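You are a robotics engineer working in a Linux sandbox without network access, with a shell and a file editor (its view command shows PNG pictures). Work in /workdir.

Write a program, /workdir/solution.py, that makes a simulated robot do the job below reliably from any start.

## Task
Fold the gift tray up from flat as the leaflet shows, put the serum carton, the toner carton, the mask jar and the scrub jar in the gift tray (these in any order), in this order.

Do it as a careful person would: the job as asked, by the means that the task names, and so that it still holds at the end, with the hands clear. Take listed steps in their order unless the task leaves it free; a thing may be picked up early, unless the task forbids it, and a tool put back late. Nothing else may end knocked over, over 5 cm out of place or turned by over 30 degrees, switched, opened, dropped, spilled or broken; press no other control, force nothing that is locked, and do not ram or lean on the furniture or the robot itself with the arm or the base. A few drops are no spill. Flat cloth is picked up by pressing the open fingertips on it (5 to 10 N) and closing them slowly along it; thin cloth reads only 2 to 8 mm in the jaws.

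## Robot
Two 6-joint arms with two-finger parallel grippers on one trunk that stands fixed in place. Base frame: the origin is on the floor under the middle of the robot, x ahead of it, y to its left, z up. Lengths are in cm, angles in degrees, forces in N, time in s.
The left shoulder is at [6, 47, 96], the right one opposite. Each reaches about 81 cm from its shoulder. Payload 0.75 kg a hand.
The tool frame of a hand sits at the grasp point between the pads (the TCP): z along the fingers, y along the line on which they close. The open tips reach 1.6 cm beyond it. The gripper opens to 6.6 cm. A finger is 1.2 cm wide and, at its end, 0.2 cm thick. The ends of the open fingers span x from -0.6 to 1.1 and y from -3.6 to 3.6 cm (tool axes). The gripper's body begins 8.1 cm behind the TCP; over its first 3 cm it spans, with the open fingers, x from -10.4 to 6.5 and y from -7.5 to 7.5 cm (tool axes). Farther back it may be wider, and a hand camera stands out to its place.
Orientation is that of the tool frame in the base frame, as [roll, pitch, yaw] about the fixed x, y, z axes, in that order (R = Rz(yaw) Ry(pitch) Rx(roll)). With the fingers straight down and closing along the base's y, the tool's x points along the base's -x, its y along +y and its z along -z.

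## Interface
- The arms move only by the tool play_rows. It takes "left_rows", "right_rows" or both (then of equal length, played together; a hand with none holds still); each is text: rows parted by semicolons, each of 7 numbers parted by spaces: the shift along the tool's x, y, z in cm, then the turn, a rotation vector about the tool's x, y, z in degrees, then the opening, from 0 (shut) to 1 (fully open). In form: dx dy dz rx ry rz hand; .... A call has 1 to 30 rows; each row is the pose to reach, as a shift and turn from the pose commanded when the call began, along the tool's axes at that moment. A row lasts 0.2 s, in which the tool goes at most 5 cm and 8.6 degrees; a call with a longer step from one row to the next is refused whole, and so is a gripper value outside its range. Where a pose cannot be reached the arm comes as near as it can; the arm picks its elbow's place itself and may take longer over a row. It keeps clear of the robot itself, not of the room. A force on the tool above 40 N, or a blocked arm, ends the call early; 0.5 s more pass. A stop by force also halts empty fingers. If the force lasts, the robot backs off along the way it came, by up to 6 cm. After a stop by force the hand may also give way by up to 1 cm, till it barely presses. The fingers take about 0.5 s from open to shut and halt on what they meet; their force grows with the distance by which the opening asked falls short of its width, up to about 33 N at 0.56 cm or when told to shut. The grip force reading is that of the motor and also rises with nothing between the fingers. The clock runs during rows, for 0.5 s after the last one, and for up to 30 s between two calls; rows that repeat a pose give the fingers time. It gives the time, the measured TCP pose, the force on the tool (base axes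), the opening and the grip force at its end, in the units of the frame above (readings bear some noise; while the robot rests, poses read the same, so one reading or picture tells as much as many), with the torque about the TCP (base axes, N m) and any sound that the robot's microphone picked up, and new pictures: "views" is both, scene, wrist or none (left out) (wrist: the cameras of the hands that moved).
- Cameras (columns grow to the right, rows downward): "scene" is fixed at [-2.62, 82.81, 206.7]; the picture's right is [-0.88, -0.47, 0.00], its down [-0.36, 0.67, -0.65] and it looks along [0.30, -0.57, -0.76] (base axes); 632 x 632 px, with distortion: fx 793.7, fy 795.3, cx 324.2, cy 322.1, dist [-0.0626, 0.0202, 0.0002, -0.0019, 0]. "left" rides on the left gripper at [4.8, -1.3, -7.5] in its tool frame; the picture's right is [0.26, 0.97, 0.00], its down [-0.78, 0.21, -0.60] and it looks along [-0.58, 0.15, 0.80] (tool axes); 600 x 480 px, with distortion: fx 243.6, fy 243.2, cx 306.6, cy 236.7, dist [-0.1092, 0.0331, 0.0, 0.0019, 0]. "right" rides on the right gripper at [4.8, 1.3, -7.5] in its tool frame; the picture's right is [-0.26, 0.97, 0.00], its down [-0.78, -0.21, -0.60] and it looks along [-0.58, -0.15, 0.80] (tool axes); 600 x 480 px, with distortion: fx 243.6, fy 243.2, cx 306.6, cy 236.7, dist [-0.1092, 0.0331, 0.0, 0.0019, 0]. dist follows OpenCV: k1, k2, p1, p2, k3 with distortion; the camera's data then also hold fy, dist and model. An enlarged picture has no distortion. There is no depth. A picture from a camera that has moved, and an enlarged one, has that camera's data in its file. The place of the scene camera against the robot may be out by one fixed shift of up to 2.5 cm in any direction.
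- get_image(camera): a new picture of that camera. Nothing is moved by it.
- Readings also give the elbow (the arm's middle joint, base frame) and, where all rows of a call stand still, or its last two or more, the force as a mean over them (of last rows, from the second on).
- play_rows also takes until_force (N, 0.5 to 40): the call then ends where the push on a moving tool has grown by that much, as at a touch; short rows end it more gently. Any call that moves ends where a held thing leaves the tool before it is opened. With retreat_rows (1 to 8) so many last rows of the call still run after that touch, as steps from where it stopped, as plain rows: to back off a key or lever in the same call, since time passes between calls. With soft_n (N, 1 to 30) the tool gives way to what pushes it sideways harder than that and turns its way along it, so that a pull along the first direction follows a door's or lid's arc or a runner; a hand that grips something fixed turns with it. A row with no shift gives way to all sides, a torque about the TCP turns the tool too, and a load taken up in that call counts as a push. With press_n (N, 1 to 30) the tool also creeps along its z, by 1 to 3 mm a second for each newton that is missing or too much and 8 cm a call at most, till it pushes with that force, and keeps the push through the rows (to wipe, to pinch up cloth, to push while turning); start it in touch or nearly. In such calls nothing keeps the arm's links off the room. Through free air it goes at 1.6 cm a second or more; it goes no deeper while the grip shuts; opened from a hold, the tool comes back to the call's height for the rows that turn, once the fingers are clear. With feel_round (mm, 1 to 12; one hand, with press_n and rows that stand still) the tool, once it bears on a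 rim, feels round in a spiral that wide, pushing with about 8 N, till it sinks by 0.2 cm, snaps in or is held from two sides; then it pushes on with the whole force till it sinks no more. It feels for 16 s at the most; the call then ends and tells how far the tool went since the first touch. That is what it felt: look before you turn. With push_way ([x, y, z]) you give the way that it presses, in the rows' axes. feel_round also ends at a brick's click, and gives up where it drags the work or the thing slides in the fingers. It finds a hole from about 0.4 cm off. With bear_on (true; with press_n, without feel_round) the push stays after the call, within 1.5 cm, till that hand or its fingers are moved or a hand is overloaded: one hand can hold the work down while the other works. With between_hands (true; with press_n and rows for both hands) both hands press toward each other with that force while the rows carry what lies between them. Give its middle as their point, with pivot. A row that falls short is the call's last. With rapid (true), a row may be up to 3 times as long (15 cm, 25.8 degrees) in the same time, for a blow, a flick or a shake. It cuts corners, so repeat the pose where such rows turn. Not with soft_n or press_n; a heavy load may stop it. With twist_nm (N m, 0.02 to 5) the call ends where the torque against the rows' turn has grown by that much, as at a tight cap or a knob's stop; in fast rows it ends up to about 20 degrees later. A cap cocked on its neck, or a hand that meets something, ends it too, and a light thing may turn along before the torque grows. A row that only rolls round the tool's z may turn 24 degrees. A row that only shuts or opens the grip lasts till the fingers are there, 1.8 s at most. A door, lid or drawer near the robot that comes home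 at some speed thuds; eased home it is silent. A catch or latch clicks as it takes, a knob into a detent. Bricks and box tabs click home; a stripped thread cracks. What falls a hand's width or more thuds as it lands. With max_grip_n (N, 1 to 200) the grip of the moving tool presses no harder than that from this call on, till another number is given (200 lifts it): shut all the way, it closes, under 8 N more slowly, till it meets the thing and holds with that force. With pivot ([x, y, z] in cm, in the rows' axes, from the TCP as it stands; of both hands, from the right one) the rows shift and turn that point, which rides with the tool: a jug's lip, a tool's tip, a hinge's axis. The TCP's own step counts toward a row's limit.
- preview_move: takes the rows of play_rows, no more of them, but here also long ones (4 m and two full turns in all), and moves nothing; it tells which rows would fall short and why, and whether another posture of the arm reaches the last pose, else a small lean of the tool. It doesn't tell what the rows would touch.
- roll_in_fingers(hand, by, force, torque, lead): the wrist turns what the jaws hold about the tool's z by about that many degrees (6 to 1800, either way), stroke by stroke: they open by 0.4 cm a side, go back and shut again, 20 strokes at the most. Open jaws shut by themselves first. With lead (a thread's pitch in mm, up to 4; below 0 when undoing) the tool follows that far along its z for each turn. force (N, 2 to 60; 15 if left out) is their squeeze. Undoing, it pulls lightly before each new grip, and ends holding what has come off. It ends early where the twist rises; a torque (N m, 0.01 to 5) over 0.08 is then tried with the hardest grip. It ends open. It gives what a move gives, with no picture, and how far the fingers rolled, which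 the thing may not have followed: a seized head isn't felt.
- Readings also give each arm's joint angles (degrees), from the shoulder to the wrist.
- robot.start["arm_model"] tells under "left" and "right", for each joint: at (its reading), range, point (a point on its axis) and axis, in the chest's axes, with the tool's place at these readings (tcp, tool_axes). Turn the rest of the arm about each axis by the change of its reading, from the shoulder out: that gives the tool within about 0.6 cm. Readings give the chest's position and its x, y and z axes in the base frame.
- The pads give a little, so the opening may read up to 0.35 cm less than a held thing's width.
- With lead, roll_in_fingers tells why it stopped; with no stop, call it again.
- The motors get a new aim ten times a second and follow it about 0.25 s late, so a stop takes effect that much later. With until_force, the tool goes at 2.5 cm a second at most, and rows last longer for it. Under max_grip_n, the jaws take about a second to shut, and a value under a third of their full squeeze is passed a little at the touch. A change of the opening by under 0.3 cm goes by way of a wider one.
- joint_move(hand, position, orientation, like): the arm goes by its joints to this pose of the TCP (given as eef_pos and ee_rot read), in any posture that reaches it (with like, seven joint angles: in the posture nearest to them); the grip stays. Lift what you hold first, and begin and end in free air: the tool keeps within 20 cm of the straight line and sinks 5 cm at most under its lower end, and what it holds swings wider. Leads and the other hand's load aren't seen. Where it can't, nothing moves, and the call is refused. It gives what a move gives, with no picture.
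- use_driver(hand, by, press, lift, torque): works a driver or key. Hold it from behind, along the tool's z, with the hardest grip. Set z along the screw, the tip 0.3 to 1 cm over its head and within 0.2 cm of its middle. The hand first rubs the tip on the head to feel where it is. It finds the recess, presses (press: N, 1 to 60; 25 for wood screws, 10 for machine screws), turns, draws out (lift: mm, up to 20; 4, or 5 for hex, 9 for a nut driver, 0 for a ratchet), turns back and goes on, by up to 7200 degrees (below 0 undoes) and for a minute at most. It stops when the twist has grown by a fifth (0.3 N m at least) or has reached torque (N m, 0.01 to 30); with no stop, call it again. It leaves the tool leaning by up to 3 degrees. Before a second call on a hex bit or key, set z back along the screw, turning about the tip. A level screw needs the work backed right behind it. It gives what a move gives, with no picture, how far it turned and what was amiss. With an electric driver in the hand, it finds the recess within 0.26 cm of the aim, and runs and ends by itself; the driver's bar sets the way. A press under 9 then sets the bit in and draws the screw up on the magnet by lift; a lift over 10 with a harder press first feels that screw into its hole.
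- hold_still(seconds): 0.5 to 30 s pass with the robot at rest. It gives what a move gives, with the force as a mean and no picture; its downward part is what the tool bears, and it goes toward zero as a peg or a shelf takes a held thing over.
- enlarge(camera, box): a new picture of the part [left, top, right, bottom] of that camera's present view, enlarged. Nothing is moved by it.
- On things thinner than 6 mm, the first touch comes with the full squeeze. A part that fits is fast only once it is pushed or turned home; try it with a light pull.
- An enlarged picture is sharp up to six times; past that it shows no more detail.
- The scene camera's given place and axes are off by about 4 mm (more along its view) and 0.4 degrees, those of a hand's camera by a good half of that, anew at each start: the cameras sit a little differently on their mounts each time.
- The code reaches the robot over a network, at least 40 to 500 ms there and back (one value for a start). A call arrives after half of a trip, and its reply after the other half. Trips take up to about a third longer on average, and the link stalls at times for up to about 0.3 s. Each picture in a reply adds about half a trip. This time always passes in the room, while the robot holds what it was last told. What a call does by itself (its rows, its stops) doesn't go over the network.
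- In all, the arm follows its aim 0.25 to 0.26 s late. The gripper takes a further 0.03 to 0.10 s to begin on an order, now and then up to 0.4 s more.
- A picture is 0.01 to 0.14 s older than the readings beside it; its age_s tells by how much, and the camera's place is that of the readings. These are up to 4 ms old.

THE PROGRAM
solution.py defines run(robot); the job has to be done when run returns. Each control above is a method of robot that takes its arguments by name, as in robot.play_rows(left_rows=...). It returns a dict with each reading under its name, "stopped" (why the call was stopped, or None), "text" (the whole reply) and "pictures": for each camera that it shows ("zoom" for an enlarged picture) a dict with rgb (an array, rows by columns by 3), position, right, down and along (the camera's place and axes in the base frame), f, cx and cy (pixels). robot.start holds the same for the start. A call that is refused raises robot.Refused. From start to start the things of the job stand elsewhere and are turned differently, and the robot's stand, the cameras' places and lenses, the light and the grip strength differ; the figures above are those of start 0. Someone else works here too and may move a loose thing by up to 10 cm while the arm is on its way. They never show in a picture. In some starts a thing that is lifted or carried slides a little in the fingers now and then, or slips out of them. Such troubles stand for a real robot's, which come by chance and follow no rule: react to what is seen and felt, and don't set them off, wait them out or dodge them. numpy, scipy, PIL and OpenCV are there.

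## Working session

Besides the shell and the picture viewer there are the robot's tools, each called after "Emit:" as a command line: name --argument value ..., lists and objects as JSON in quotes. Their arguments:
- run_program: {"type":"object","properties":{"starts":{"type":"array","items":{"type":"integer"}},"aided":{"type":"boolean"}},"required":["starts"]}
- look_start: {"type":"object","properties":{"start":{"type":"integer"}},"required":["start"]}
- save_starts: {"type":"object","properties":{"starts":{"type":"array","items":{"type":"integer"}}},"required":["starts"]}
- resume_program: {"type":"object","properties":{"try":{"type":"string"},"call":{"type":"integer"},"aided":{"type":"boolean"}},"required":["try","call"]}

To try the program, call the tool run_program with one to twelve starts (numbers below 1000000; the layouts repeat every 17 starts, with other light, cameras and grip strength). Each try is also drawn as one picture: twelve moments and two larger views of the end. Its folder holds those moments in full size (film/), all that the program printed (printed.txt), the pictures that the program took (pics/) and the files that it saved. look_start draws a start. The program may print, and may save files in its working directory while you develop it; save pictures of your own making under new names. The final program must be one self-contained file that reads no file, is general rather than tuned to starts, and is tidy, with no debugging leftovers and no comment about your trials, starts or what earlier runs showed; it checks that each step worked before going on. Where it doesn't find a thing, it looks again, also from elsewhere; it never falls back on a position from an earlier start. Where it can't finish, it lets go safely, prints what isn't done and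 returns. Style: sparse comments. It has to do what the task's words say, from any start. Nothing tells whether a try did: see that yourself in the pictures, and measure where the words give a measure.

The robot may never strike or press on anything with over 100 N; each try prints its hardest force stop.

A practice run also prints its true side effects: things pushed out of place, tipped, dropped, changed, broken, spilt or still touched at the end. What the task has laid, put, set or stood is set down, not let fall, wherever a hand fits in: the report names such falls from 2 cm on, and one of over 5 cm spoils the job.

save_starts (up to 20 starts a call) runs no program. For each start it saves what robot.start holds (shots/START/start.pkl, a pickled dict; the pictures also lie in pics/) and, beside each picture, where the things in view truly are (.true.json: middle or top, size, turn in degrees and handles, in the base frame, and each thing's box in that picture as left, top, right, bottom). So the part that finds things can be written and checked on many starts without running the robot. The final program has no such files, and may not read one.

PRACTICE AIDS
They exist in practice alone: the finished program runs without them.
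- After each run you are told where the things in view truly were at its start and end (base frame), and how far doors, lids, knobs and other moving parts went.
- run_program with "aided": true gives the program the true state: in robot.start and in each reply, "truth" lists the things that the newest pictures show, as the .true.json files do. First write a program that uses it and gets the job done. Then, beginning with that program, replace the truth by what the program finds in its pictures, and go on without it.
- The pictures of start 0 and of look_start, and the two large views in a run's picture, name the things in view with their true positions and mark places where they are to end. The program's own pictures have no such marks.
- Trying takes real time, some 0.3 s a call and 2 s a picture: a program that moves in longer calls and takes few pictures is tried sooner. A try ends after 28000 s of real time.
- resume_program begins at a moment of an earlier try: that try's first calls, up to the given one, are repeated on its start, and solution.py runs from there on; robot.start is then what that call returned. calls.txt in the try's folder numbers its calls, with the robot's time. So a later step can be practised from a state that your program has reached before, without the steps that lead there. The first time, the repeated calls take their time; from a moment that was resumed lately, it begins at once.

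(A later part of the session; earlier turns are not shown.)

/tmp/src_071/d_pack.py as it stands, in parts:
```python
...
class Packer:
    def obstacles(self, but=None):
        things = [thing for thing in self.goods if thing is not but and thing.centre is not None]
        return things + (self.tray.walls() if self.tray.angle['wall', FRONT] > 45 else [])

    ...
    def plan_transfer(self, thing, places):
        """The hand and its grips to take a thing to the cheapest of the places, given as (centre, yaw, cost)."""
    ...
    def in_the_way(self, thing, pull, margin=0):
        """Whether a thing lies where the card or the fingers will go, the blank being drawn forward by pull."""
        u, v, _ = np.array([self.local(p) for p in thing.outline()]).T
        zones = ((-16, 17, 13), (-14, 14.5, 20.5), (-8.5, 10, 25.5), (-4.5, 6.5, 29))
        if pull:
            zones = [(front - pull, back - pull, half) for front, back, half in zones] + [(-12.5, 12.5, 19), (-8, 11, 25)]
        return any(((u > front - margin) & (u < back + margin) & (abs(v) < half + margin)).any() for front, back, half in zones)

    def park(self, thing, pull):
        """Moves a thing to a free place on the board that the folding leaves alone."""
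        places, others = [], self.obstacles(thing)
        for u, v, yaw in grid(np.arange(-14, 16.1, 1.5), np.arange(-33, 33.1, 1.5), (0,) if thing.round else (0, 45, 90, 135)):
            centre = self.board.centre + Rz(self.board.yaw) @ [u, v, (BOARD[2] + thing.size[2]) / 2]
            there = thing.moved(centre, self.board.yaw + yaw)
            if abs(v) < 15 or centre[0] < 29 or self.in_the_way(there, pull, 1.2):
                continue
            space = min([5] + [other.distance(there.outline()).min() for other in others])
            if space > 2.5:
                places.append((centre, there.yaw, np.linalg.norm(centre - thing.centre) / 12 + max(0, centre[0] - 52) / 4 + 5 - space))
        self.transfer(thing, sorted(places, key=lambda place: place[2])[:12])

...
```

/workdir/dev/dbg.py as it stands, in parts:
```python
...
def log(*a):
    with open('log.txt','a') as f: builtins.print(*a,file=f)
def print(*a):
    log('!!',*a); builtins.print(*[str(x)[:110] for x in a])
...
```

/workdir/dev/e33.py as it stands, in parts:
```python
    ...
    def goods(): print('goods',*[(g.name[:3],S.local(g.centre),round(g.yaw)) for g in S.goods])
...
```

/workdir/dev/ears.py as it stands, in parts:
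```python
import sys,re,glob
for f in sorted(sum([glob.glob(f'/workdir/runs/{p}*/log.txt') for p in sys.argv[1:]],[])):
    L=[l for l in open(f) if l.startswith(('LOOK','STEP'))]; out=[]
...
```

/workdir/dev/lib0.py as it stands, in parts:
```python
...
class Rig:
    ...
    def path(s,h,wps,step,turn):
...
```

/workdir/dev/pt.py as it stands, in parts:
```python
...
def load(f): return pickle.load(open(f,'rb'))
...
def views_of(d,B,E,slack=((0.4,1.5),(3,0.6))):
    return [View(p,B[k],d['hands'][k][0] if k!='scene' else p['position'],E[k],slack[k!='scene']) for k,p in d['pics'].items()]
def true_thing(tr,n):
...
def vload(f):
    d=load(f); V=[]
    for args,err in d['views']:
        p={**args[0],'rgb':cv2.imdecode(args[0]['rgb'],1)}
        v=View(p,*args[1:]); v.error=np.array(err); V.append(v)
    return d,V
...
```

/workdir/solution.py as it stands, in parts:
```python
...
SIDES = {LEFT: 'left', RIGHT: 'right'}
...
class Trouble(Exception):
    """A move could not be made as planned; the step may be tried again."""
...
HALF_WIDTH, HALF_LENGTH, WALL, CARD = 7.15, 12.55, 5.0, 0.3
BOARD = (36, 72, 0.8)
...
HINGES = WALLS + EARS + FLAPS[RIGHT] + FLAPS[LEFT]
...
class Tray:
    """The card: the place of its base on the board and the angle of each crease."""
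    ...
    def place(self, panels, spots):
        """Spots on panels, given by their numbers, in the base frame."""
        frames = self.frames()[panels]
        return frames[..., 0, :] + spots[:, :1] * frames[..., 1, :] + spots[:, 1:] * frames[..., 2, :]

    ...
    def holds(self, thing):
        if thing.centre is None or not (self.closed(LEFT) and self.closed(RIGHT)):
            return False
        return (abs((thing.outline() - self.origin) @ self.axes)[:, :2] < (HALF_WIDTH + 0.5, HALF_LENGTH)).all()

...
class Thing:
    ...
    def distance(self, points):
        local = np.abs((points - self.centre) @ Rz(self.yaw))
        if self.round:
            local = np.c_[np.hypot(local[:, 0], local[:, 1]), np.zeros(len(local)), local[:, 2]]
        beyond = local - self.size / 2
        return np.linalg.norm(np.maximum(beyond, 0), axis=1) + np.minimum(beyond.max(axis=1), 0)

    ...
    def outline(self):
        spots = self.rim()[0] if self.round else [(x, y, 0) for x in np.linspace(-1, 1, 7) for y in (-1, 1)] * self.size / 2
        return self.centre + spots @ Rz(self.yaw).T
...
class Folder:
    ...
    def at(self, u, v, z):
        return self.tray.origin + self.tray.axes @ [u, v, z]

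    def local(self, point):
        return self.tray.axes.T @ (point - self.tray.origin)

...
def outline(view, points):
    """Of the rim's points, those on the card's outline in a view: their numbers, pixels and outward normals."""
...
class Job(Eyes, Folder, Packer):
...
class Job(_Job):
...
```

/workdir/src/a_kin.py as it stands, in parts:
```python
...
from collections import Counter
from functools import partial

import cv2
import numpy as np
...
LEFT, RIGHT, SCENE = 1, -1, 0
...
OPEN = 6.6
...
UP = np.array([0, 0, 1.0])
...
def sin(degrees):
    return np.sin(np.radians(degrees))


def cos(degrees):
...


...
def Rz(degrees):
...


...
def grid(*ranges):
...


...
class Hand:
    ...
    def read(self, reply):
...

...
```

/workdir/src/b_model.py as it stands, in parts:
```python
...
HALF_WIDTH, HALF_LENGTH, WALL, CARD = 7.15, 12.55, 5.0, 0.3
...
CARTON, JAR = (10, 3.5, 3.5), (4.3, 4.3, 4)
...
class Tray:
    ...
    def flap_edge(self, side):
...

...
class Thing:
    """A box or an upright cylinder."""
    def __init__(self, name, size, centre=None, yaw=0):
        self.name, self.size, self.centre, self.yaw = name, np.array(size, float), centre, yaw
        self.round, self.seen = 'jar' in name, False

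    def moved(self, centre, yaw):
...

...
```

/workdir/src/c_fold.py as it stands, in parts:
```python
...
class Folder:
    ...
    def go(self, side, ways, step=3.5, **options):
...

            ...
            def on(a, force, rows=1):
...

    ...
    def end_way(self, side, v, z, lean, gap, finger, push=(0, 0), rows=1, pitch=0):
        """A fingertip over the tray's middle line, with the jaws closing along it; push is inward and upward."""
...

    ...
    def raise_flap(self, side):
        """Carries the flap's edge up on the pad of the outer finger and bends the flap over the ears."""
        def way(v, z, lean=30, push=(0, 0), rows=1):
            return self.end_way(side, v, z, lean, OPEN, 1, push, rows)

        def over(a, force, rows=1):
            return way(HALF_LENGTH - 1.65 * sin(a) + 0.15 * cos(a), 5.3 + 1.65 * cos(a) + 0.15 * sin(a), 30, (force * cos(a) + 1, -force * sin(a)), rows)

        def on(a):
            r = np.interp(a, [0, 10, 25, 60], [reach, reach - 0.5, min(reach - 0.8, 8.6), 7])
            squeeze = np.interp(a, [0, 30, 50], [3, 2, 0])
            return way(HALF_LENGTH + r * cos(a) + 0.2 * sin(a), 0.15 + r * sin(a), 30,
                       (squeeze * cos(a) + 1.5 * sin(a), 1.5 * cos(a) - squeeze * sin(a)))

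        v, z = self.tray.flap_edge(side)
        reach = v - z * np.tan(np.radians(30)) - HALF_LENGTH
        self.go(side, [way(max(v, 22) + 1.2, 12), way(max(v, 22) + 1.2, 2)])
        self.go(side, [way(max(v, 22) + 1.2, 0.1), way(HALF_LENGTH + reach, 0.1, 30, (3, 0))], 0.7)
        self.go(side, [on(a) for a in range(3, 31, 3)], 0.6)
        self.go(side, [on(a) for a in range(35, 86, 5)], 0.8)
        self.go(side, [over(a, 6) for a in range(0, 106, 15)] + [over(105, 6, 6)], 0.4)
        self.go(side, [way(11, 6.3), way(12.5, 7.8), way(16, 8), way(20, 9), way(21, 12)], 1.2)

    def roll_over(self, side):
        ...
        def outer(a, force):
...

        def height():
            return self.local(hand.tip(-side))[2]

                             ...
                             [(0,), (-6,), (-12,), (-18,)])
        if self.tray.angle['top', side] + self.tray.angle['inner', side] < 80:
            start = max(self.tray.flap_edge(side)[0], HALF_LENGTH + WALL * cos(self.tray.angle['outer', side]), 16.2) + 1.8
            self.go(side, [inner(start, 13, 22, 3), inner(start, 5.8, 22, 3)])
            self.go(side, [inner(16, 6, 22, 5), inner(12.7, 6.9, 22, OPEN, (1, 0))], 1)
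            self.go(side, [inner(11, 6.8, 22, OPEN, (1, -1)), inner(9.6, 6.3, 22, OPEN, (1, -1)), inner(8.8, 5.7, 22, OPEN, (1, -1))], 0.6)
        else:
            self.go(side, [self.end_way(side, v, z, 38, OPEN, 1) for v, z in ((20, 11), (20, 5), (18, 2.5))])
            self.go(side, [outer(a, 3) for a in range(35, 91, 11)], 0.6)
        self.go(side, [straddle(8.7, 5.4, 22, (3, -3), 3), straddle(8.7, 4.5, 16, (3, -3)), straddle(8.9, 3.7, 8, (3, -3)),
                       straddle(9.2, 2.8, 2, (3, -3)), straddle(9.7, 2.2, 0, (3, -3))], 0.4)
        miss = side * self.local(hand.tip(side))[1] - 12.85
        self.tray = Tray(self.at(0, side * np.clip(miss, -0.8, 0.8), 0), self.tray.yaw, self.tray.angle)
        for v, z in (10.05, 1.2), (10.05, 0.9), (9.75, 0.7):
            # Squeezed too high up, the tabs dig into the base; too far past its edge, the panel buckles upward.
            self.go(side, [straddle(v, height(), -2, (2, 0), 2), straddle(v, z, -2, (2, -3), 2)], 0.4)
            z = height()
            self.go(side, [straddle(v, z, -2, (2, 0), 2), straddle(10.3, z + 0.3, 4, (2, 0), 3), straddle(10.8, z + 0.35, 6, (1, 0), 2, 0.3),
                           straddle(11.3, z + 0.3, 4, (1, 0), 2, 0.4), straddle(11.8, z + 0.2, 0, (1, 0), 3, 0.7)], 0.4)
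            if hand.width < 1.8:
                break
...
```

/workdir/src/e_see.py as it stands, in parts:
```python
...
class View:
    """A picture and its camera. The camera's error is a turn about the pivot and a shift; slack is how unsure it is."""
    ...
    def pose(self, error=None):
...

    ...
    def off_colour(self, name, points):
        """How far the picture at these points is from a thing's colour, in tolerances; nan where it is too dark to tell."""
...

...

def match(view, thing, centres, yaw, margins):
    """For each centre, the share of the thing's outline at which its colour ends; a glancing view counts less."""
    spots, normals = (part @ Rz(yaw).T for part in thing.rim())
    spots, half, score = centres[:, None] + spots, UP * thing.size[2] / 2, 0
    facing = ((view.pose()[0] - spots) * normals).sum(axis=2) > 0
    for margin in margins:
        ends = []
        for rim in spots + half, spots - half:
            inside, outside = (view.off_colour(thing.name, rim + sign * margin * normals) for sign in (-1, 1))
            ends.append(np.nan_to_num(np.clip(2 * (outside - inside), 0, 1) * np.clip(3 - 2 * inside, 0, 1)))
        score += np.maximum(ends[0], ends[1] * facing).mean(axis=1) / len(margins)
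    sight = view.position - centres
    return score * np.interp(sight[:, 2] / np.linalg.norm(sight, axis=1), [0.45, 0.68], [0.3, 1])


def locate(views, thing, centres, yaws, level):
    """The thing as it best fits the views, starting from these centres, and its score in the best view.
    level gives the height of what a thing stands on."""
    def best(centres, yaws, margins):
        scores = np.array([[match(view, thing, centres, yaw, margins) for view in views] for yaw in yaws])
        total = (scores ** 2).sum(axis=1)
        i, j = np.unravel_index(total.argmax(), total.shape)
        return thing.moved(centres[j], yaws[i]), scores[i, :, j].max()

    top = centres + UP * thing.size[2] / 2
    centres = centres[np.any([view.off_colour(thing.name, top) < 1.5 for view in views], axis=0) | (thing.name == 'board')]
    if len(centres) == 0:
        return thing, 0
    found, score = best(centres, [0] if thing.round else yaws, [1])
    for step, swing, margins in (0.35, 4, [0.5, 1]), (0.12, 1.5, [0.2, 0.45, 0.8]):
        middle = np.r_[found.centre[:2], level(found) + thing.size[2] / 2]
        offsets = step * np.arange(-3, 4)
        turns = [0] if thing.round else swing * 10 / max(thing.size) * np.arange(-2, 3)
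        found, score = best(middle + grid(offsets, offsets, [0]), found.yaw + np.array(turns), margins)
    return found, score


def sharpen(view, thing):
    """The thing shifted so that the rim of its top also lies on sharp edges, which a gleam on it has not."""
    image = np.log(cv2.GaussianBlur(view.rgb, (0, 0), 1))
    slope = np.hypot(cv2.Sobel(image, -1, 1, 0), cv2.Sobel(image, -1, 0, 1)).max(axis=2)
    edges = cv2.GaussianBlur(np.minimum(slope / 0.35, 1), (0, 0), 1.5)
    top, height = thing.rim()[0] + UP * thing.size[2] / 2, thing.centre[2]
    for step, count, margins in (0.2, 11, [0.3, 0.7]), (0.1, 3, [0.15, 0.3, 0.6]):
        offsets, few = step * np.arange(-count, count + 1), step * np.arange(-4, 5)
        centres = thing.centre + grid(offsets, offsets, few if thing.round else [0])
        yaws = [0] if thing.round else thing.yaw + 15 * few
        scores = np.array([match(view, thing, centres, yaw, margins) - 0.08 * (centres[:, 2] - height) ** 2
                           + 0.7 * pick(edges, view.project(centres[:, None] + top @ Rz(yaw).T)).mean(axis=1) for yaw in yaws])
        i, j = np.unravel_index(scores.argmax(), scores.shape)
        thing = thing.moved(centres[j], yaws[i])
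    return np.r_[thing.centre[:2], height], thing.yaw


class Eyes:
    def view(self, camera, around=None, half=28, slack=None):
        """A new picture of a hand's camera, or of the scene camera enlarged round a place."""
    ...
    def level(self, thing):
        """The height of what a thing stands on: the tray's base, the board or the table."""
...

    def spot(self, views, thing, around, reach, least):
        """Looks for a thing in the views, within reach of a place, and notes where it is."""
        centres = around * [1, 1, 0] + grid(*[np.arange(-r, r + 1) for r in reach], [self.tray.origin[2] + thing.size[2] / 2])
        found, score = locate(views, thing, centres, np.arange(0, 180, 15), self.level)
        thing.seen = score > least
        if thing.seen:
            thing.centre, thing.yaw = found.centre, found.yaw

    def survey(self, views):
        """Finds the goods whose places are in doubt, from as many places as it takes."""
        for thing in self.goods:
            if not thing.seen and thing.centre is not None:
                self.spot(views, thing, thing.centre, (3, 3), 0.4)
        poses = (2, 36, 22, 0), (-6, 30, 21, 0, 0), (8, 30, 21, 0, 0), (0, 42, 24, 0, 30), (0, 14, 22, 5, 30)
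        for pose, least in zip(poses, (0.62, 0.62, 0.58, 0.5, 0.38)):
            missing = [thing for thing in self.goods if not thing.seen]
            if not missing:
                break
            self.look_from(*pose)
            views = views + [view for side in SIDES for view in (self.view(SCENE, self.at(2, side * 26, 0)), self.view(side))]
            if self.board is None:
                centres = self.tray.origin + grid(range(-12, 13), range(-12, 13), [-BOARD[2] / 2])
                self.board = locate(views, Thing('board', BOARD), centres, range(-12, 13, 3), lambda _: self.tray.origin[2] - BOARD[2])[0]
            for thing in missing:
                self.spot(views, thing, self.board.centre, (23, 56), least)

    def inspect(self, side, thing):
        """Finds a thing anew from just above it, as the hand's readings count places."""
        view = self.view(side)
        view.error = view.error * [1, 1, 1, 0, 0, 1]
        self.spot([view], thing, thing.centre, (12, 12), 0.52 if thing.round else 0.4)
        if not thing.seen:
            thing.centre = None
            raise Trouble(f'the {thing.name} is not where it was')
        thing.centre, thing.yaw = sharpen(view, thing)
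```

```bash
cd /workdir; W=160 ./lg 080_start102 'roll_over|click|>>' | sed -e 's/ T[0-9].*//'; cat runs/079_start118/calls.txt | sed -n '205,216p'; ls runs/079_start118
```

```text
[8] roll_over r [0.1 -20.6 4.7][0.1 -17.9 5.8] w2.90 e[0.1 0.1 0.1] o-0.1 F[0 2 1.] row=48 rwt=53
[9] roll_over r [0 -18.6 4.3][0.1 -12.6 6.8] w6.57 e[0 0.1 -0.1] o-0.1 F[-5 -6 1.] row=75 rwt=56
[10] roll_over r [-0.1 -15 3.2][-0 -9 5.7] w6.57 e[-0.1 -0.1 0 ] o-0.1 F[-6 -5 3.] riw=4 row=90 rwt=81
 >> stopped in row 11 (right hand): the held thing left the tool; the commanded pose is now the measured one
[12] roll_over r [0 -12.7 2.4][0.1 -9.6 2.4] w3.03 e[0.1 -0 0.2] o-0.1 F[-5 -11 8.] riw=43 row=90 rwt=100
 >> stopped in row 3 (right hand): the held thing left the tool; the commanded pose is now the measured one
[14] roll_over r [-0.6 -13.1 1 ][-0.5 -9.2 0.9] w3.91 e[-0.5 0.2 -0.3] o-0.1 F[-1 -2 1.] riw=50 row=88 rwt=94
 >> stopped in row 5 (right hand): the held thing left the tool; the commanded pose is now the measured one
[16] roll_over r [-0.4 -12.8 0.7][-0.4 -11.9 0.7] w0.85 e[-0.4 -0.4 -0.4] o-0.1 F[-14 -17 9.] riw=107 row=90 rwt=73
 >> heard: click, click
[17] roll_over r [-0.2 -12.8 0.7][-0.2 -11.9 0.7] w0.88 e[-0.2 -0.1 -1 ] o-0.1 F[8 8 -7.] riw=99 row=90 rwt=81
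[18] roll_over r [-0.2 -12.8 1.1][-0.2 -11.9 1.1] w0.87 e[-0.2 -0.1 -0.6] o-0.1 F[4 5 -1.] riw=98 row=90 rwt=82
[19] roll_over r [-0.1 -12.8 0.4][-0.1 -11.9 0.4] w0.88 e[-0 -0.1 -0.1] o-0.1 F[-4 -5 22.] riw=98 row=90 rwt=83
[20] roll_over r [-0.2 -15.1 8.4][-0.2 -8.5 8.4] w6.63 e[-0.2 0.1 -0.6] o-0.1 F[-1 1 -4.] riw=96 row=90 rwt=83
205 435.2 s play_rows
206 438.2 s play_rows
207 441.3 s play_rows
208 446.6 s play_rows
209 450.1 s play_rows
210 451.7 s play_rows
211 452.9 s joint_move
212 454.0 s play_rows
213 455.5 s play_rows
214 456.7 s joint_move
215 458.2 s play_rows
216 459.9 s play_rows
calls.txt
film
film.png
log.txt
printed.txt
solution.py
```

```bash
cd /workdir; cat > dev/surv.py <<'E'
exec(open('/workdir/dev/pt.py').read())
import json,os,re
def survey_set(r):
    d,V=vload(r+'/v001.pkl'); A=[a for a,_ in d['views']]
    fs=sorted(glob.glob(r+'/pics/*.png'))[3:]
    fs=[f for f in fs if int(os.path.basename(f)[:3])>0]
    names=[os.path.basename(f)[4:-4] for f in fs]
    for i in range(len(fs)):
        if names[i:i+4]==['zoom','left','zoom','right']: break
    else: return None
    for f,k in zip(fs[i:i+4],(0,1,0,2)):
        p=json.load(open(f[:-3]+'json')); p['rgb']=cv2.imread(f)[:,:,::-1].copy()
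        p0,board,pivot,error,slack=A[k]
        ax=lambda p:np.array([p['right'],p['down'],p['along']])
        pv=np.array(p['position'])+ax(p).T@ax(p0)@(pivot-np.array(p0['position']))
        V.append(View(p,board,pv,error,slack))
    truth={}
    for l in open(r+'/log.txt'):
        m=re.match(r'SPOT v\d* (\w+ \w+) n=7.*\((\[.*\]), (.*)\)',l)
        if m and m[1] not in truth: truth[m[1]]=(np.array(eval(m[2])),float(m[3]))
        if l.startswith('STEP'): break
    return V,truth,d['tray']
SETS=sorted(glob.glob('/workdir/runs/06[56]*')+glob.glob('/workdir/runs/07[18]*')+glob.glob('/workdir/runs/08[1-9]*/v001.pkl'))
SETS=[s.replace('/v001.pkl','') for s in SETS]
E
cat > /tmp/t2.py <<'E'
exec(open('/workdir/dev/surv.py').read())
np.set_printoptions(precision=2)
def parts(view, thing, centres, yaw, margins):
    spots, normals = (part @ Rz(yaw).T for part in thing.rim())
    spots, half, score = centres[:, None] + spots, UP * thing.size[2] / 2, 0
    facing = ((view.pose()[0] - spots) * normals).sum(axis=2) > 0
    for margin in margins:
        ends = []
        for rim in spots + half, spots - half:
            inside, outside = (view.off_colour(thing.name, rim + sign * margin * normals) for sign in (-1, 1))
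            ends.append(np.nan_to_num(np.clip(2 * (outside - inside), 0, 1) * np.clip(3 - 2 * inside, 0, 1)))
        score += np.maximum(ends[0], ends[1] * facing) / len(margins)
    sight = view.position - centres
    return score * np.interp(sight[:, 2] / np.linalg.norm(sight, axis=1), [0.45, 0.68], [0.3, 1])[:,None]
for r in SETS:
    S=survey_set(r)
    if not S or 'mask jar' not in S[1]: print(r,'-'); continue
    V,T,tv=S; th=Thing('mask jar',JAR); c=T['mask jar'][0]
    C=np.r_[tv[0]+2,tv[1],0]+grid(np.arange(-23,24),np.arange(-56,57),[tv[2]+2])
    C=C[np.any([v.off_colour(th.name,C+2*UP)<1.5 for v in V],axis=0)]
    near=np.linalg.norm((C-c)[:,:2],axis=1)<3.5
    out=r[-3:]
    for m in ([1],[0.6,1]):
        P=np.array([parts(v,th,C,0,m) for v in V])
        mean=P.mean(2); G=P.reshape(len(V),len(C),2,4,3).mean(axis=(2,4)).min(2)
        for s in (mean,(mean+G)/2):
            for t in ((s**2).sum(0)**.5,(s**4).sum(0)**.25):
                out+=f' {t[near].max():.2f}/{t[~near].max():.2f}'
        out+=' |'
    print(out)
E
time python3 /tmp/t2.py
```

```text
104 1.23/1.15 1.02/0.91 1.17/0.96 1.01/0.73 | 1.14/1.07 1.00/0.80 1.06/0.90 1.00/0.68 |
112 1.07/1.02 1.00/0.87 1.03/0.89 1.00/0.77 | 1.04/0.89 1.00/0.74 1.02/0.78 1.00/0.67 |
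103 1.52/0.94 1.20/0.85 1.51/0.75 1.19/0.70 | 1.48/0.90 1.18/0.78 1.45/0.67 1.17/0.64 |
105 1.57/0.98 1.20/0.80 1.56/0.81 1.20/0.72 | 1.56/0.93 1.20/0.74 1.55/0.75 1.20/0.64 |
109 1.38/1.12 1.08/0.89 1.36/0.90 1.07/0.75 | 1.37/1.05 1.07/0.81 1.35/0.82 1.05/0.67 |
116 1.58/1.22 1.18/0.91 1.51/1.00 1.14/0.76 | 1.46/1.13 1.11/0.82 1.41/0.95 1.09/0.70 |
102 1.17/1.19 1.01/0.94 1.13/1.02 1.01/0.89 | 1.11/1.11 0.98/0.84 1.06/0.98 0.97/0.74 |
106 1.66/1.06 1.13/0.90 1.62/0.86 1.11/0.73 | 1.56/0.95 1.06/0.80 1.46/0.75 1.04/0.65 |
107 1.29/1.20 0.97/0.91 1.15/0.94 0.91/0.73 | 1.24/1.02 0.94/0.78 1.10/0.84 0.80/0.67 |
108 1.17/1.06 1.02/0.87 1.17/0.90 1.02/0.78 | 1.16/0.93 1.02/0.78 1.14/0.79 1.01/0.70 |
110 1.26/1.00 1.02/0.85 1.18/0.87 1.01/0.74 | 1.17/0.93 1.01/0.79 1.10/0.79 1.00/0.67 |
111 0.90/1.10 0.62/0.93 0.88/0.98 0.61/0.83 | 0.90/0.97 0.62/0.82 0.87/0.90 0.61/0.76 |
113 1.08/1.18 1.00/0.97 1.05/0.96 1.00/0.84 | 1.04/1.03 0.98/0.84 1.00/0.88 0.97/0.76 |
114 2.07/1.05 1.41/0.86 2.07/0.83 1.41/0.76 | 2.02/0.94 1.38/0.76 1.97/0.74 1.35/0.64 |
115 1.71/1.13 1.27/0.93 1.63/0.93 1.22/0.76 | 1.62/1.10 1.22/0.91 1.55/0.91 1.19/0.75 |
117 1.31/1.16 0.93/0.90 1.13/0.98 0.80/0.76 | 1.28/1.09 0.92/0.85 1.11/0.89 0.80/0.69 |
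118 1.27/0.96 1.03/0.79 1.25/0.91 1.02/0.76 | 1.25/0.83 1.01/0.76 1.22/0.70 0.98/0.63 |
119 1.56/1.19 1.20/0.92 1.55/1.01 1.20/0.79 | 1.52/1.05 1.17/0.86 1.46/0.85 1.13/0.71 |
123 1.88/1.14 1.33/0.91 1.85/0.94 1.32/0.76 | 1.73/1.09 1.24/0.88 1.64/0.92 1.18/0.76 |
125 1.76/1.09 1.32/0.83 1.76/0.89 1.32/0.70 | 1.76/1.01 1.32/0.78 1.76/0.80 1.32/0.65 |
real	0m42.070s
user	0m41.297s
sys	0m0.786s
```

```bash
cd /workdir; cp -r src /tmp/src_080; python3 - <<'E'
s=open('src/e_see.py').read()
old=s[s.index("def match("):s.index("def sharpen(")]
new='''def match(view, thing, centres, yaw, margins):
    """For each centre, the share of the thing's outline at which its colour ends; a glancing view counts less."""
    spots, normals = (part @ Rz(yaw).T for part in thing.rim())
    spots, half, shares = centres[:, None] + spots, UP * thing.size[2] / 2, 0
    facing = ((view.pose()[0] - spots) * normals).sum(axis=2) > 0
    for margin in margins:
        ends = []
        for rim in spots + half, spots - half:
            inside, outside = (view.off_colour(thing.name, rim + sign * margin * normals) for sign in (-1, 1))
            ends.append(np.nan_to_num(np.clip(2 * (outside - inside), 0, 1) * np.clip(3 - 2 * inside, 0, 1)))
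        shares += np.maximum(ends[0], ends[1] * facing) / len(margins)
    score, sight = shares.mean(axis=1), view.position - centres
    if thing.round:
        # A stripe of the same colour has edges in one direction only.
        score = (score + shares.reshape(-1, 2, 4, 3).mean(axis=(1, 3)).min(axis=1)) / 2
    return score * np.interp(sight[:, 2] / np.linalg.norm(sight, axis=1), [0.45, 0.68], [0.3, 1])


def locate(views, thing, centres, yaws, level):
    """The thing as it best fits the views, starting from these centres, and its score in the best view.
    level gives the height of what a thing stands on."""
    def ranked(centres, yaws, margins):
        scores = np.array([[match(view, thing, centres, yaw, margins) for view in views] for yaw in yaws])
        total = (scores ** 3).sum(axis=1)
        while total.max() >= 0:
            i, j = np.unravel_index(total.argmax(), total.shape)
            yield total[i, j], thing.moved(centres[j], yaws[i]), scores[i, :, j].max()
            total[:, np.linalg.norm(centres - centres[j], axis=1) < 5] = -1

    def refined(found):
        for step, swing, margins in (0.35, 4, [0.5, 1]), (0.12, 1.5, [0.2, 0.45, 0.8]):
            middle = np.r_[found.centre[:2], level(found) + thing.size[2] / 2]
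            offsets = step * np.arange(-3, 4)
            turns = [0] if thing.round else swing * 10 / max(thing.size) * np.arange(-2, 3)
            total, found, score = next(ranked(middle + grid(offsets, offsets, [0]), found.yaw + np.array(turns), margins))
        return total, found, score

    top = centres + UP * thing.size[2] / 2
    centres = centres[np.any([view.off_colour(thing.name, top) < 1.5 for view in views], axis=0) | (thing.name == 'board')]
    if len(centres) == 0:
        return thing, 0
    peaks = islice(ranked(centres, [0] if thing.round else yaws, [1]), 6 if thing.round else 1)
    return max((refined(peak[1]) for peak in peaks), key=lambda fit: fit[0])[1:]


'''
open('src/e_see.py','w').write(s.replace(old,new))
s=open('src/a_kin.py').read()
open('src/a_kin.py','w').write(s.replace("from functools import partial\n","from functools import partial\nfrom itertools import islice\n"))
E
cat > /tmp/t3.py <<'E'
exec(open('/workdir/dev/surv.py').read())
np.set_printoptions(precision=1)
for r in SETS:
    S=survey_set(r)
    V,T,tv=S; out=r[-3:]
    for n in NAMES:
        if n not in T: continue
        th=Thing(n,JAR if 'jar' in n else CARTON); c=T[n][0]
        C=np.r_[tv[0]+2,tv[1],0]+grid(np.arange(-23,24),np.arange(-56,57),[tv[2]+th.size[2]/2])
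        lev=lambda t: tv[2]-(0.8 if abs(t.centre[1]-tv[1])>37 or abs(t.centre[0]-tv[0]-2)>19 else 0)
        f,s=locate(V,th,C,np.arange(0,180,15),lev)
        out+=f' | {n[:5]} {np.linalg.norm((f.centre-c)[:2]):.1f} s={s:.2f}'
        if n=='mask jar':
            f,s=locate(V,th,C[np.linalg.norm((C-c)[:,:2],axis=1)>6],[0],lev); out+=f' false {s:.2f}'
    print(out)
print('single')
for r in SETS:
    for l in open(r+'/log.txt'):
        m=re.match(r'SPOT v(\d+) (\w+ jar) n=(\d+) .* s=([\d.]+) \((\[.*\]), (.*)\)',l)
        if m and m[3]=='1':
            d,V=vload(f'{r}/v{int(m[1]):03d}.pkl'); th=Thing(m[2],JAR); c=np.array(eval(m[5]))
            f,s=locate(V,th,d['centres'],[0],lambda t:d['found'][0][2]-2)
            print(r[-3:],m[2][:4],f'{np.linalg.norm((f.centre-c)[:2]):.1f} {m[4]}->{s:.2f}',end='; ')
E
time python3 /tmp/t3.py
```

```text
104 | serum 0.2 s=0.70 | toner 0.9 s=0.82 | mask  0.5 s=0.96 false 0.50 | scrub 0.5 s=0.92
112 | serum 0.6 s=0.45 | toner 0.3 s=0.85 | mask  0.4 s=0.98 false 0.56 | scrub 0.5 s=0.51
103 | serum 0.1 s=0.81 | toner 0.2 s=0.81 | mask  0.4 s=0.93 false 0.59 | scrub 2.0 s=0.40
105 | serum 0.3 s=0.65 | toner 0.2 s=0.74 | mask  0.3 s=0.97 false 0.57 | scrub 0.6 s=0.78
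109 | serum 0.5 s=0.83 | toner 0.2 s=0.96 | mask  0.3 s=0.98 false 0.47 | scrub 0.4 s=0.92
116 | serum 0.6 s=0.79 | toner 0.6 s=0.75 | mask  0.7 s=0.83 false 0.50 | scrub 0.8 s=0.84
102 | serum 0.6 s=0.45 | toner 0.6 s=0.78 | mask  0.6 s=0.98 false 0.61 | scrub 0.1 s=0.79
106 | serum 0.7 s=0.82 | toner 0.4 s=0.71 | mask  0.9 s=0.96 false 0.59 | scrub 0.7 s=0.83
107 | serum 0.6 s=0.80 | toner 0.2 s=0.75 | mask  0.1 s=0.90 false 0.42 | scrub 0.4 s=0.89
108 | serum 0.2 s=0.76 | toner 0.8 s=0.77 | mask  0.2 s=0.98 false 0.57 | scrub 0.4 s=0.96
110 | serum 0.9 s=0.78 | toner 0.5 s=0.65 | mask  0.8 s=0.99 false 0.56 | scrub 0.5 s=0.92
111 | serum 0.3 s=0.79 | toner 1.0 s=0.54 | mask  1.0 s=0.45 false 0.50 | scrub 0.5 s=0.93
113 | serum 0.6 s=0.77 | toner 0.1 s=0.79 | mask  0.6 s=0.92 false 0.56 | scrub 0.4 s=0.72
114 | serum 0.2 s=0.87 | toner 0.4 s=0.82 | mask  0.2 s=1.00 false 0.58 | scrub 0.5 s=0.99
115 | serum 0.2 s=0.72 | toner 0.4 s=0.77 | mask  0.1 s=0.99 false 0.51 | scrub 0.3 s=0.64
117 | serum 0.4 s=0.83 | toner 0.5 s=0.73 | mask  0.4 s=0.67 false 0.53 | scrub 0.7 s=0.84
118 | serum 0.7 s=0.77 | toner 0.1 s=0.77 | mask  0.4 s=0.92 false 0.58 | scrub 0.1 s=0.89
119 | serum 0.5 s=0.78 | toner 0.4 s=0.74 | mask  0.4 s=1.00 false 0.53 | scrub 0.2 s=0.94
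123 | serum 0.8 s=0.84 | toner 0.4 s=0.79 | mask  0.9 s=1.00 false 0.35 | scrub 0.7 s=0.95
125 | serum 0.4 s=0.72 | toner 0.8 s=0.84 | mask  0.4 s=1.00 false 0.58 | scrub 0.2 s=0.99
single
104 scru 0.3 1.00->1.00; 104 mask 0.6 0.93->0.92; 112 scru 0.6 0.92->0.85; 112 scru 0.4 0.94->0.93; 112 scru 0.3 0.94->0.87; 112 mask 0.3 0.99->1.00; 103 scru 0.4 0.97->0.96; 103 scru 0.2 0.94->0.93; 103 mask 0.5 0.96->0.97; 105 scru 0.5 0.98->0.96; 105 mask 0.7 0.98->1.00; 105 scru 0.2 0.96->0.96; 109 mask 0.2 1.00->1.00; 109 scru 0.1 0.84->0.78; 116 scru 0.4 0.93->0.83; 116 mask 0.8 0.99->1.00; 116 mask 0.9 0.99->1.00; 116 scru 0.4 0.95->0.90; 102 scru 0.1 0.90->0.82; 106 scru 1.2 0.78->0.85; 106 scru 1.3 0.75->0.80; 106 scru 1.1 0.82->0.86; 106 mask 0.4 0.96->0.93; 107 mask 0.4 0.92->0.90; 107 scru 0.5 0.93->0.91; 108 mask 0.5 0.88->0.90; 110 mask 0.6 0.99->1.00; 110 scru 0.4 0.93->0.95; 110 scru 0.3 0.93->0.91; 110 mask 0.6 1.00->1.00; 111 mask 64.4 0.42->0.37; 111 mask 0.4 0.97->0.98; 111 scru 0.2 0.93->0.92; 113 scru 0.5 0.76->0.68; 113 mask 66.0 0.56->0.48; 113 mask 67.6 0.46->0.41; 113 mask 66.4 0.56->0.48; 113 mask 67.7 0.44->0.40; 113 mask 66.0 0.56->0.52; 113 mask 65.4 0.58->0.47; 113 mask 66.0 0.45->0.52; 113 scru 0.4 0.96->0.93; 114 mask 0.2 1.00->1.00; 115 scru 0.5 0.89->0.81; 115 mask 0.5 0.97->0.95; 115 scru 0.4 0.90->0.84; 117 scru 0.9 0.91->0.84; 117 mask 0.8 0.61->0.64; 118 mask 0.2 1.00->1.00; 118 scru 1.4 0.08->0.04; 118 scru 0.5 0.91->0.82; 119 scru 0.6 0.93->0.88; 119 scru 0.9 0.87->0.72; 119 mask 0.8 1.00->1.00; 123 scru 1.1 0.93->0.88; 123 scru 0.8 0.84->0.81; 123 scru 0.8 0.92->0.88; 123 mask 0.3 0.96->0.91; 125 mask 0.5 0.93->0.85; 125 mask 0.5 0.96->0.93; 125 scru 0.4 1.00->0.99; 
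real	1m47.094s
user	1m46.452s
sys	0m0.851s
```

```bash
cd /workdir; python3 - <<'E'
s=open('src/d_pack.py').read()
s=s.replace("things = [thing for thing in self.goods if thing is not but and thing.centre is not None]","things = [thing for thing in self.goods if thing.name != but.name and thing.centre is not None]")
s=s.replace("def obstacles(self, but=None):","def obstacles(self, but):")
old=s[s.index("    def park("):]
new='''    def free_places(self, thing, step):
        """The thing at places on the board that have space round them, and that space."""
        others = self.obstacles(thing)
        for u, v, yaw in grid(np.arange(-14, 16.1, step), np.arange(-33, 33.1, step), (0,) if thing.round else (0, 45, 90, 135)):
            centre = self.board.centre + Rz(self.board.yaw) @ [u, v, (BOARD[2] + thing.size[2]) / 2]
            there = thing.moved(centre, self.board.yaw + yaw)
            space = min([5] + [other.distance(there.outline()).min() for other in others])
            if space > 2.5 and centre[0] > 29 and not self.tray.holds(there):
                yield there, space

    def park(self, thing, pull):
        """Moves a thing to a place that the folding leaves alone."""
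        places = [(there.centre, there.yaw, np.linalg.norm(there.centre - thing.centre) / 12 + max(0, there.centre[0] - 52) / 4 + 5 - space)
                  for there, space in self.free_places(thing, 1.5)
                  if abs(self.local(there.centre)[1]) > 15 and not self.in_the_way(there, pull, 1.2)]
        self.transfer(thing, sorted(places, key=lambda place: place[2])[:12])

    def relay(self, thing, places):
        """Sets a thing down between the arms, where a new grip can take it on to one of the places."""
        stops = sorted(self.free_places(thing, 3), key=lambda stop: np.hypot(*stop[0].centre[:2] - (35, 0)) - 2 * stop[1])[:40]
        stops = [(there.centre, there.yaw, self.plan_transfer(there, places)[0]) for there, _ in stops]
        self.transfer(thing, [stop for stop in stops if stop[2] < np.inf])

    def pack(self, thing):
        if not thing.seen:
            raise Trouble(f'the {thing.name} is not to be seen')
        spots = [(-2.5, 0), (3.3, 0)] if thing.round else [(0.4, 7.3), (0.4, -7.3)]
        centres = [self.at(u, v, CARD + thing.size[2] / 2) for u, v in spots]
        packed = [other for other in self.goods if other is not thing and self.tray.holds(other)]
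        places = [(centre, self.tray.yaw, 0) for centre in centres if all(other.distance(centre[None])[0] > 1 for other in packed)]
        if self.plan_transfer(thing, places)[1]:
            self.transfer(thing, places)
        else:
            self.relay(thing, places)
'''
open('src/d_pack.py','w').write(s.replace(old,new))
E
./mk3; cat > dev/off.py <<'E'
import pickle,time
exec(open('/workdir/solution.py').read().split('# ======== development')[0])
np.set_printoptions(precision=1, suppress=True, linewidth=200)
class R:
    start=pickle.load(open('/workdir/shots/13/start.pkl','rb'))
def job_at(x,y):
    J=Job(R); J.tray=Tray([x,y,74.8],0,dict(zip(HINGES,[90]*6+[90,88,92]*2))); J.board=Thing('board',BOARD,np.array([x+2,y,74.4]),0)
    return J
E
cat > /tmp/t4.py <<'E'
exec(open('/workdir/dev/off.py').read())
for (x,y),(cx,cy,cyaw) in [((39,-4.5),(56.3,18.5,0)),((39,-10),(56.3,18.5,0)),((39,-10),(43,25,90)),((42,-10),(58,15,45)),((42,8),(58,-20,0)),((42,8),(35,-25,60)),((42,0),(67,-31,141)),((42,0),(67,-31,20)),((42,0),(67,-5,0)),((42,0),(70,0,90))]:
    J=job_at(x,y); s=np.sign(cy-y)
    J.goods[0].centre=J.at(.4,7.3*s,2.05); J.goods[2].centre=J.at(-2.5,0,2.3); J.goods[3].centre=J.at(3.3,0,2.3)
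    t=J.goods[1]; t.centre=np.array([cx,cy,76.55]); t.yaw=cyaw; t.seen=True
    def transfer(thing,places):
        c,p=J.plan_transfer(thing,places)
        if not p: print('  NONE',len(places)); return
        print(f'  {c:.1f} {SIDES[p[0]]} pitch {p[1].pitch} roll {p[1].roll},{p[2].roll} -> {J.local(p[2].centre)} {p[2].azimuth:.0f}',end=''); thing.centre,thing.yaw=p[2].centre,p[2].azimuth
    J.transfer=transfer; t0=time.time(); print((x,y),(cx,cy,cyaw),end='')
    for i in range(2):
        if not J.tray.holds(t): J.pack(t)
    print(f' {time.time()-t0:.0f}s')
E
python3 /tmp/t4.py
```

```text
(39, -4.5) (56.3, 18.5, 0)  7.7 left pitch 0 roll 0,0 -> [-6.  21.   1.8] 45  7.3 right pitch -35 roll 0,6 -> [ 0.4 -7.3  2. ] 180 27s
(39, -10) (56.3, 18.5, 0)  3.2 left pitch 0 roll 0,0 -> [-9.  18.   1.8] 0  3.2 right pitch -20 roll 0,-6 -> [ 0.4 -7.3  2. ] 0 30s
(39, -10) (43, 25, 90)  4.6 left pitch 0 roll 0,0 -> [-9.  18.   1.8] 0  3.2 right pitch -20 roll 0,-6 -> [ 0.4 -7.3  2. ] 0 28s
(42, -10) (58, 15, 45)  4.3 left pitch 0 roll -7,0 -> [-12.   18.    1.8] 0  1.8 right pitch 0 roll 7,0 -> [ 0.4 -7.3  2. ] 0 26s
(42, 8) (58, -20, 0)  4.1 right pitch -10 roll 0,0 -> [-12.  -18.    1.8] 0  3.2 left pitch -10 roll -7,0 -> [0.4 7.3 2. ] 0 26s
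(42, 8) (35, -25, 60)  3.9 right pitch 0 roll 0,0 -> [-12.  -15.    1.8] 90  3.2 left pitch 0 roll -7,0 -> [0.4 7.3 2. ] 0 27s
(42, 0) (67, -31, 141)  5.1 right pitch 28 roll 0,-6 -> [0.4 7.3 2. ] 180 1s
(42, 0) (67, -31, 20)  5.0 right pitch 28 roll 0,-6 -> [0.4 7.3 2. ] 180 1s
(42, 0) (67, -5, 0)  NONE 40
  NONE 40
 40s
(42, 0) (70, 0, 90)  NONE 40
  NONE 40
 35s
```

```bash
cd /workdir; python3 - <<'E'
s=open('src/c_fold.py').read()
old=s[s.index("        def over(a, force, rows=1):"):s.index("        def on(a):\n            r = np.interp")]
new='''        def over(a, rows=1):
            # The fingertip draws away from the crease as it presses, or the next crease would give instead.
            r = 1.5 + a / 600
            return way(HALF_LENGTH - r * sin(a) + 0.15 * cos(a), 5.3 + r * cos(a) + 0.15 * sin(a), 30,
                       (6.5 * cos(a) + 1.3 * sin(a), 1.3 * cos(a) - 6.5 * sin(a)), rows)

'''
s=s.replace(old,new)
s=s.replace("min(reach - 0.8, 8.6), 7])","min(reach - 0.8, 8.6), 6.6])")
s=s.replace("[over(a, 6) for a in range(0, 106, 15)] + [over(105, 6, 6)]","[over(a) for a in range(0, 106, 15)] + [over(105, 6)]")
s=s.replace('''            self.go(side, [outer(a, 3) for a in range(35, 91, 11)], 0.6)
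''','''            self.go(side, [outer(a, 3) for a in range(35, 91, 11)], 0.6)
            # With the outer finger against the wall, the inner one presses the narrow top flat.
            self.go(side, [backing(4.7, OPEN, 0), backing(4.7, 1.3, 0, 6), backing(4.4, 1.3, 14, 4), backing(4.4, 1.3, 14, 3)], 0.6)
            self.go(side, [backing(4.4, 1.3, 0), backing(4.3, OPEN, 0, 5)])
''')
s=s.replace('''        def height():
''','''        def backing(z, gap, force, rows=1):
            return self.end_way(side, 12.7, z, 42, gap, 1, (3, -force), rows)

        def height():
''')
open('src/c_fold.py','w').write(s)
s=open('src/e_see.py').read()
s=s.replace("(0.62, 0.62, 0.58, 0.5, 0.38)","(0.68, 0.65, 0.62, 0.5, 0.38)").replace("0.52 if thing.round else 0.4","0.56 if thing.round else 0.4")
s=s.replace('''            thing.centre = None
            raise Trouble(f'the {thing.name} is not where it was')''','''            thing.missed, thing.centre = thing.missed + [thing.centre], None
            raise Trouble(f'the {thing.name} is not where it was')''')
s=s.replace('''        found, score = locate(views, thing, centres, np.arange(0, 180, 15), self.level)
''','''        for place in thing.missed if least < 0.63 and reach[1] > 20 else []:
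            centres = centres[np.linalg.norm(centres - place, axis=1) > 8]
        found, score = locate(views, thing, centres, np.arange(0, 180, 15), self.level)
''')
open('src/e_see.py','w').write(s)
s=open('src/b_model.py').read()
s=s.replace("self.round, self.seen = 'jar' in name, False","self.round, self.seen, self.missed = 'jar' in name, False, []")
open('src/b_model.py','w').write(s)
E
cat > dev/bad.py <<'E'
_rf=Job.raise_flap
def raise_flap(self, side):
    if side==RIGHT: return _rf(self,side)
    def way(v, z, lean=30, push=(0, 0), rows=1):
        return self.end_way(side, v, z, lean, OPEN, 1, push, rows)
    def over(a, force, rows=1):
        r=2.0
        return way(HALF_LENGTH - r * sin(a) + 0.15 * cos(a), 5.3 + r * cos(a) + 0.15 * sin(a), 30, (force * cos(a), -force * sin(a)-2*cos(a)), rows)
    def on(a):
        r = np.interp(a, [0, 10, 25, 60], [reach, reach - 0.5, min(reach - 0.8, 8.6), 7.7])
        squeeze = np.interp(a, [0, 30, 50], [3, 2, 0])
        return way(HALF_LENGTH + r * cos(a) + 0.2 * sin(a), 0.15 + r * sin(a), 30,
                   (squeeze * cos(a) + 1.5 * sin(a), 1.5 * cos(a) - squeeze * sin(a)))
    v, z = self.tray.flap_edge(side)
    reach = v - z * np.tan(np.radians(30)) - HALF_LENGTH
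    self.go(side, [way(max(v, 22) + 1.2, 12), way(max(v, 22) + 1.2, 2)])
    self.go(side, [way(max(v, 22) + 1.2, 0.1), way(HALF_LENGTH + reach, 0.1, 30, (3, 0))], 0.7)
    self.go(side, [on(a) for a in range(3, 31, 3)], 0.6)
    self.go(side, [on(a) for a in range(35, 86, 5)], 0.8)
    self.go(side, [over(a, 5) for a in range(0, 106, 15)] + [over(105, 5, 6)], 0.4)
    self.go(side, [way(11, 6.3), way(12.5, 7.8), way(16, 8), way(20, 9), way(21, 12)], 1.2)
Job.raise_flap=raise_flap
E
./mk3 dev/dbg.py dev/bad.py
```

```text
(no output)
```

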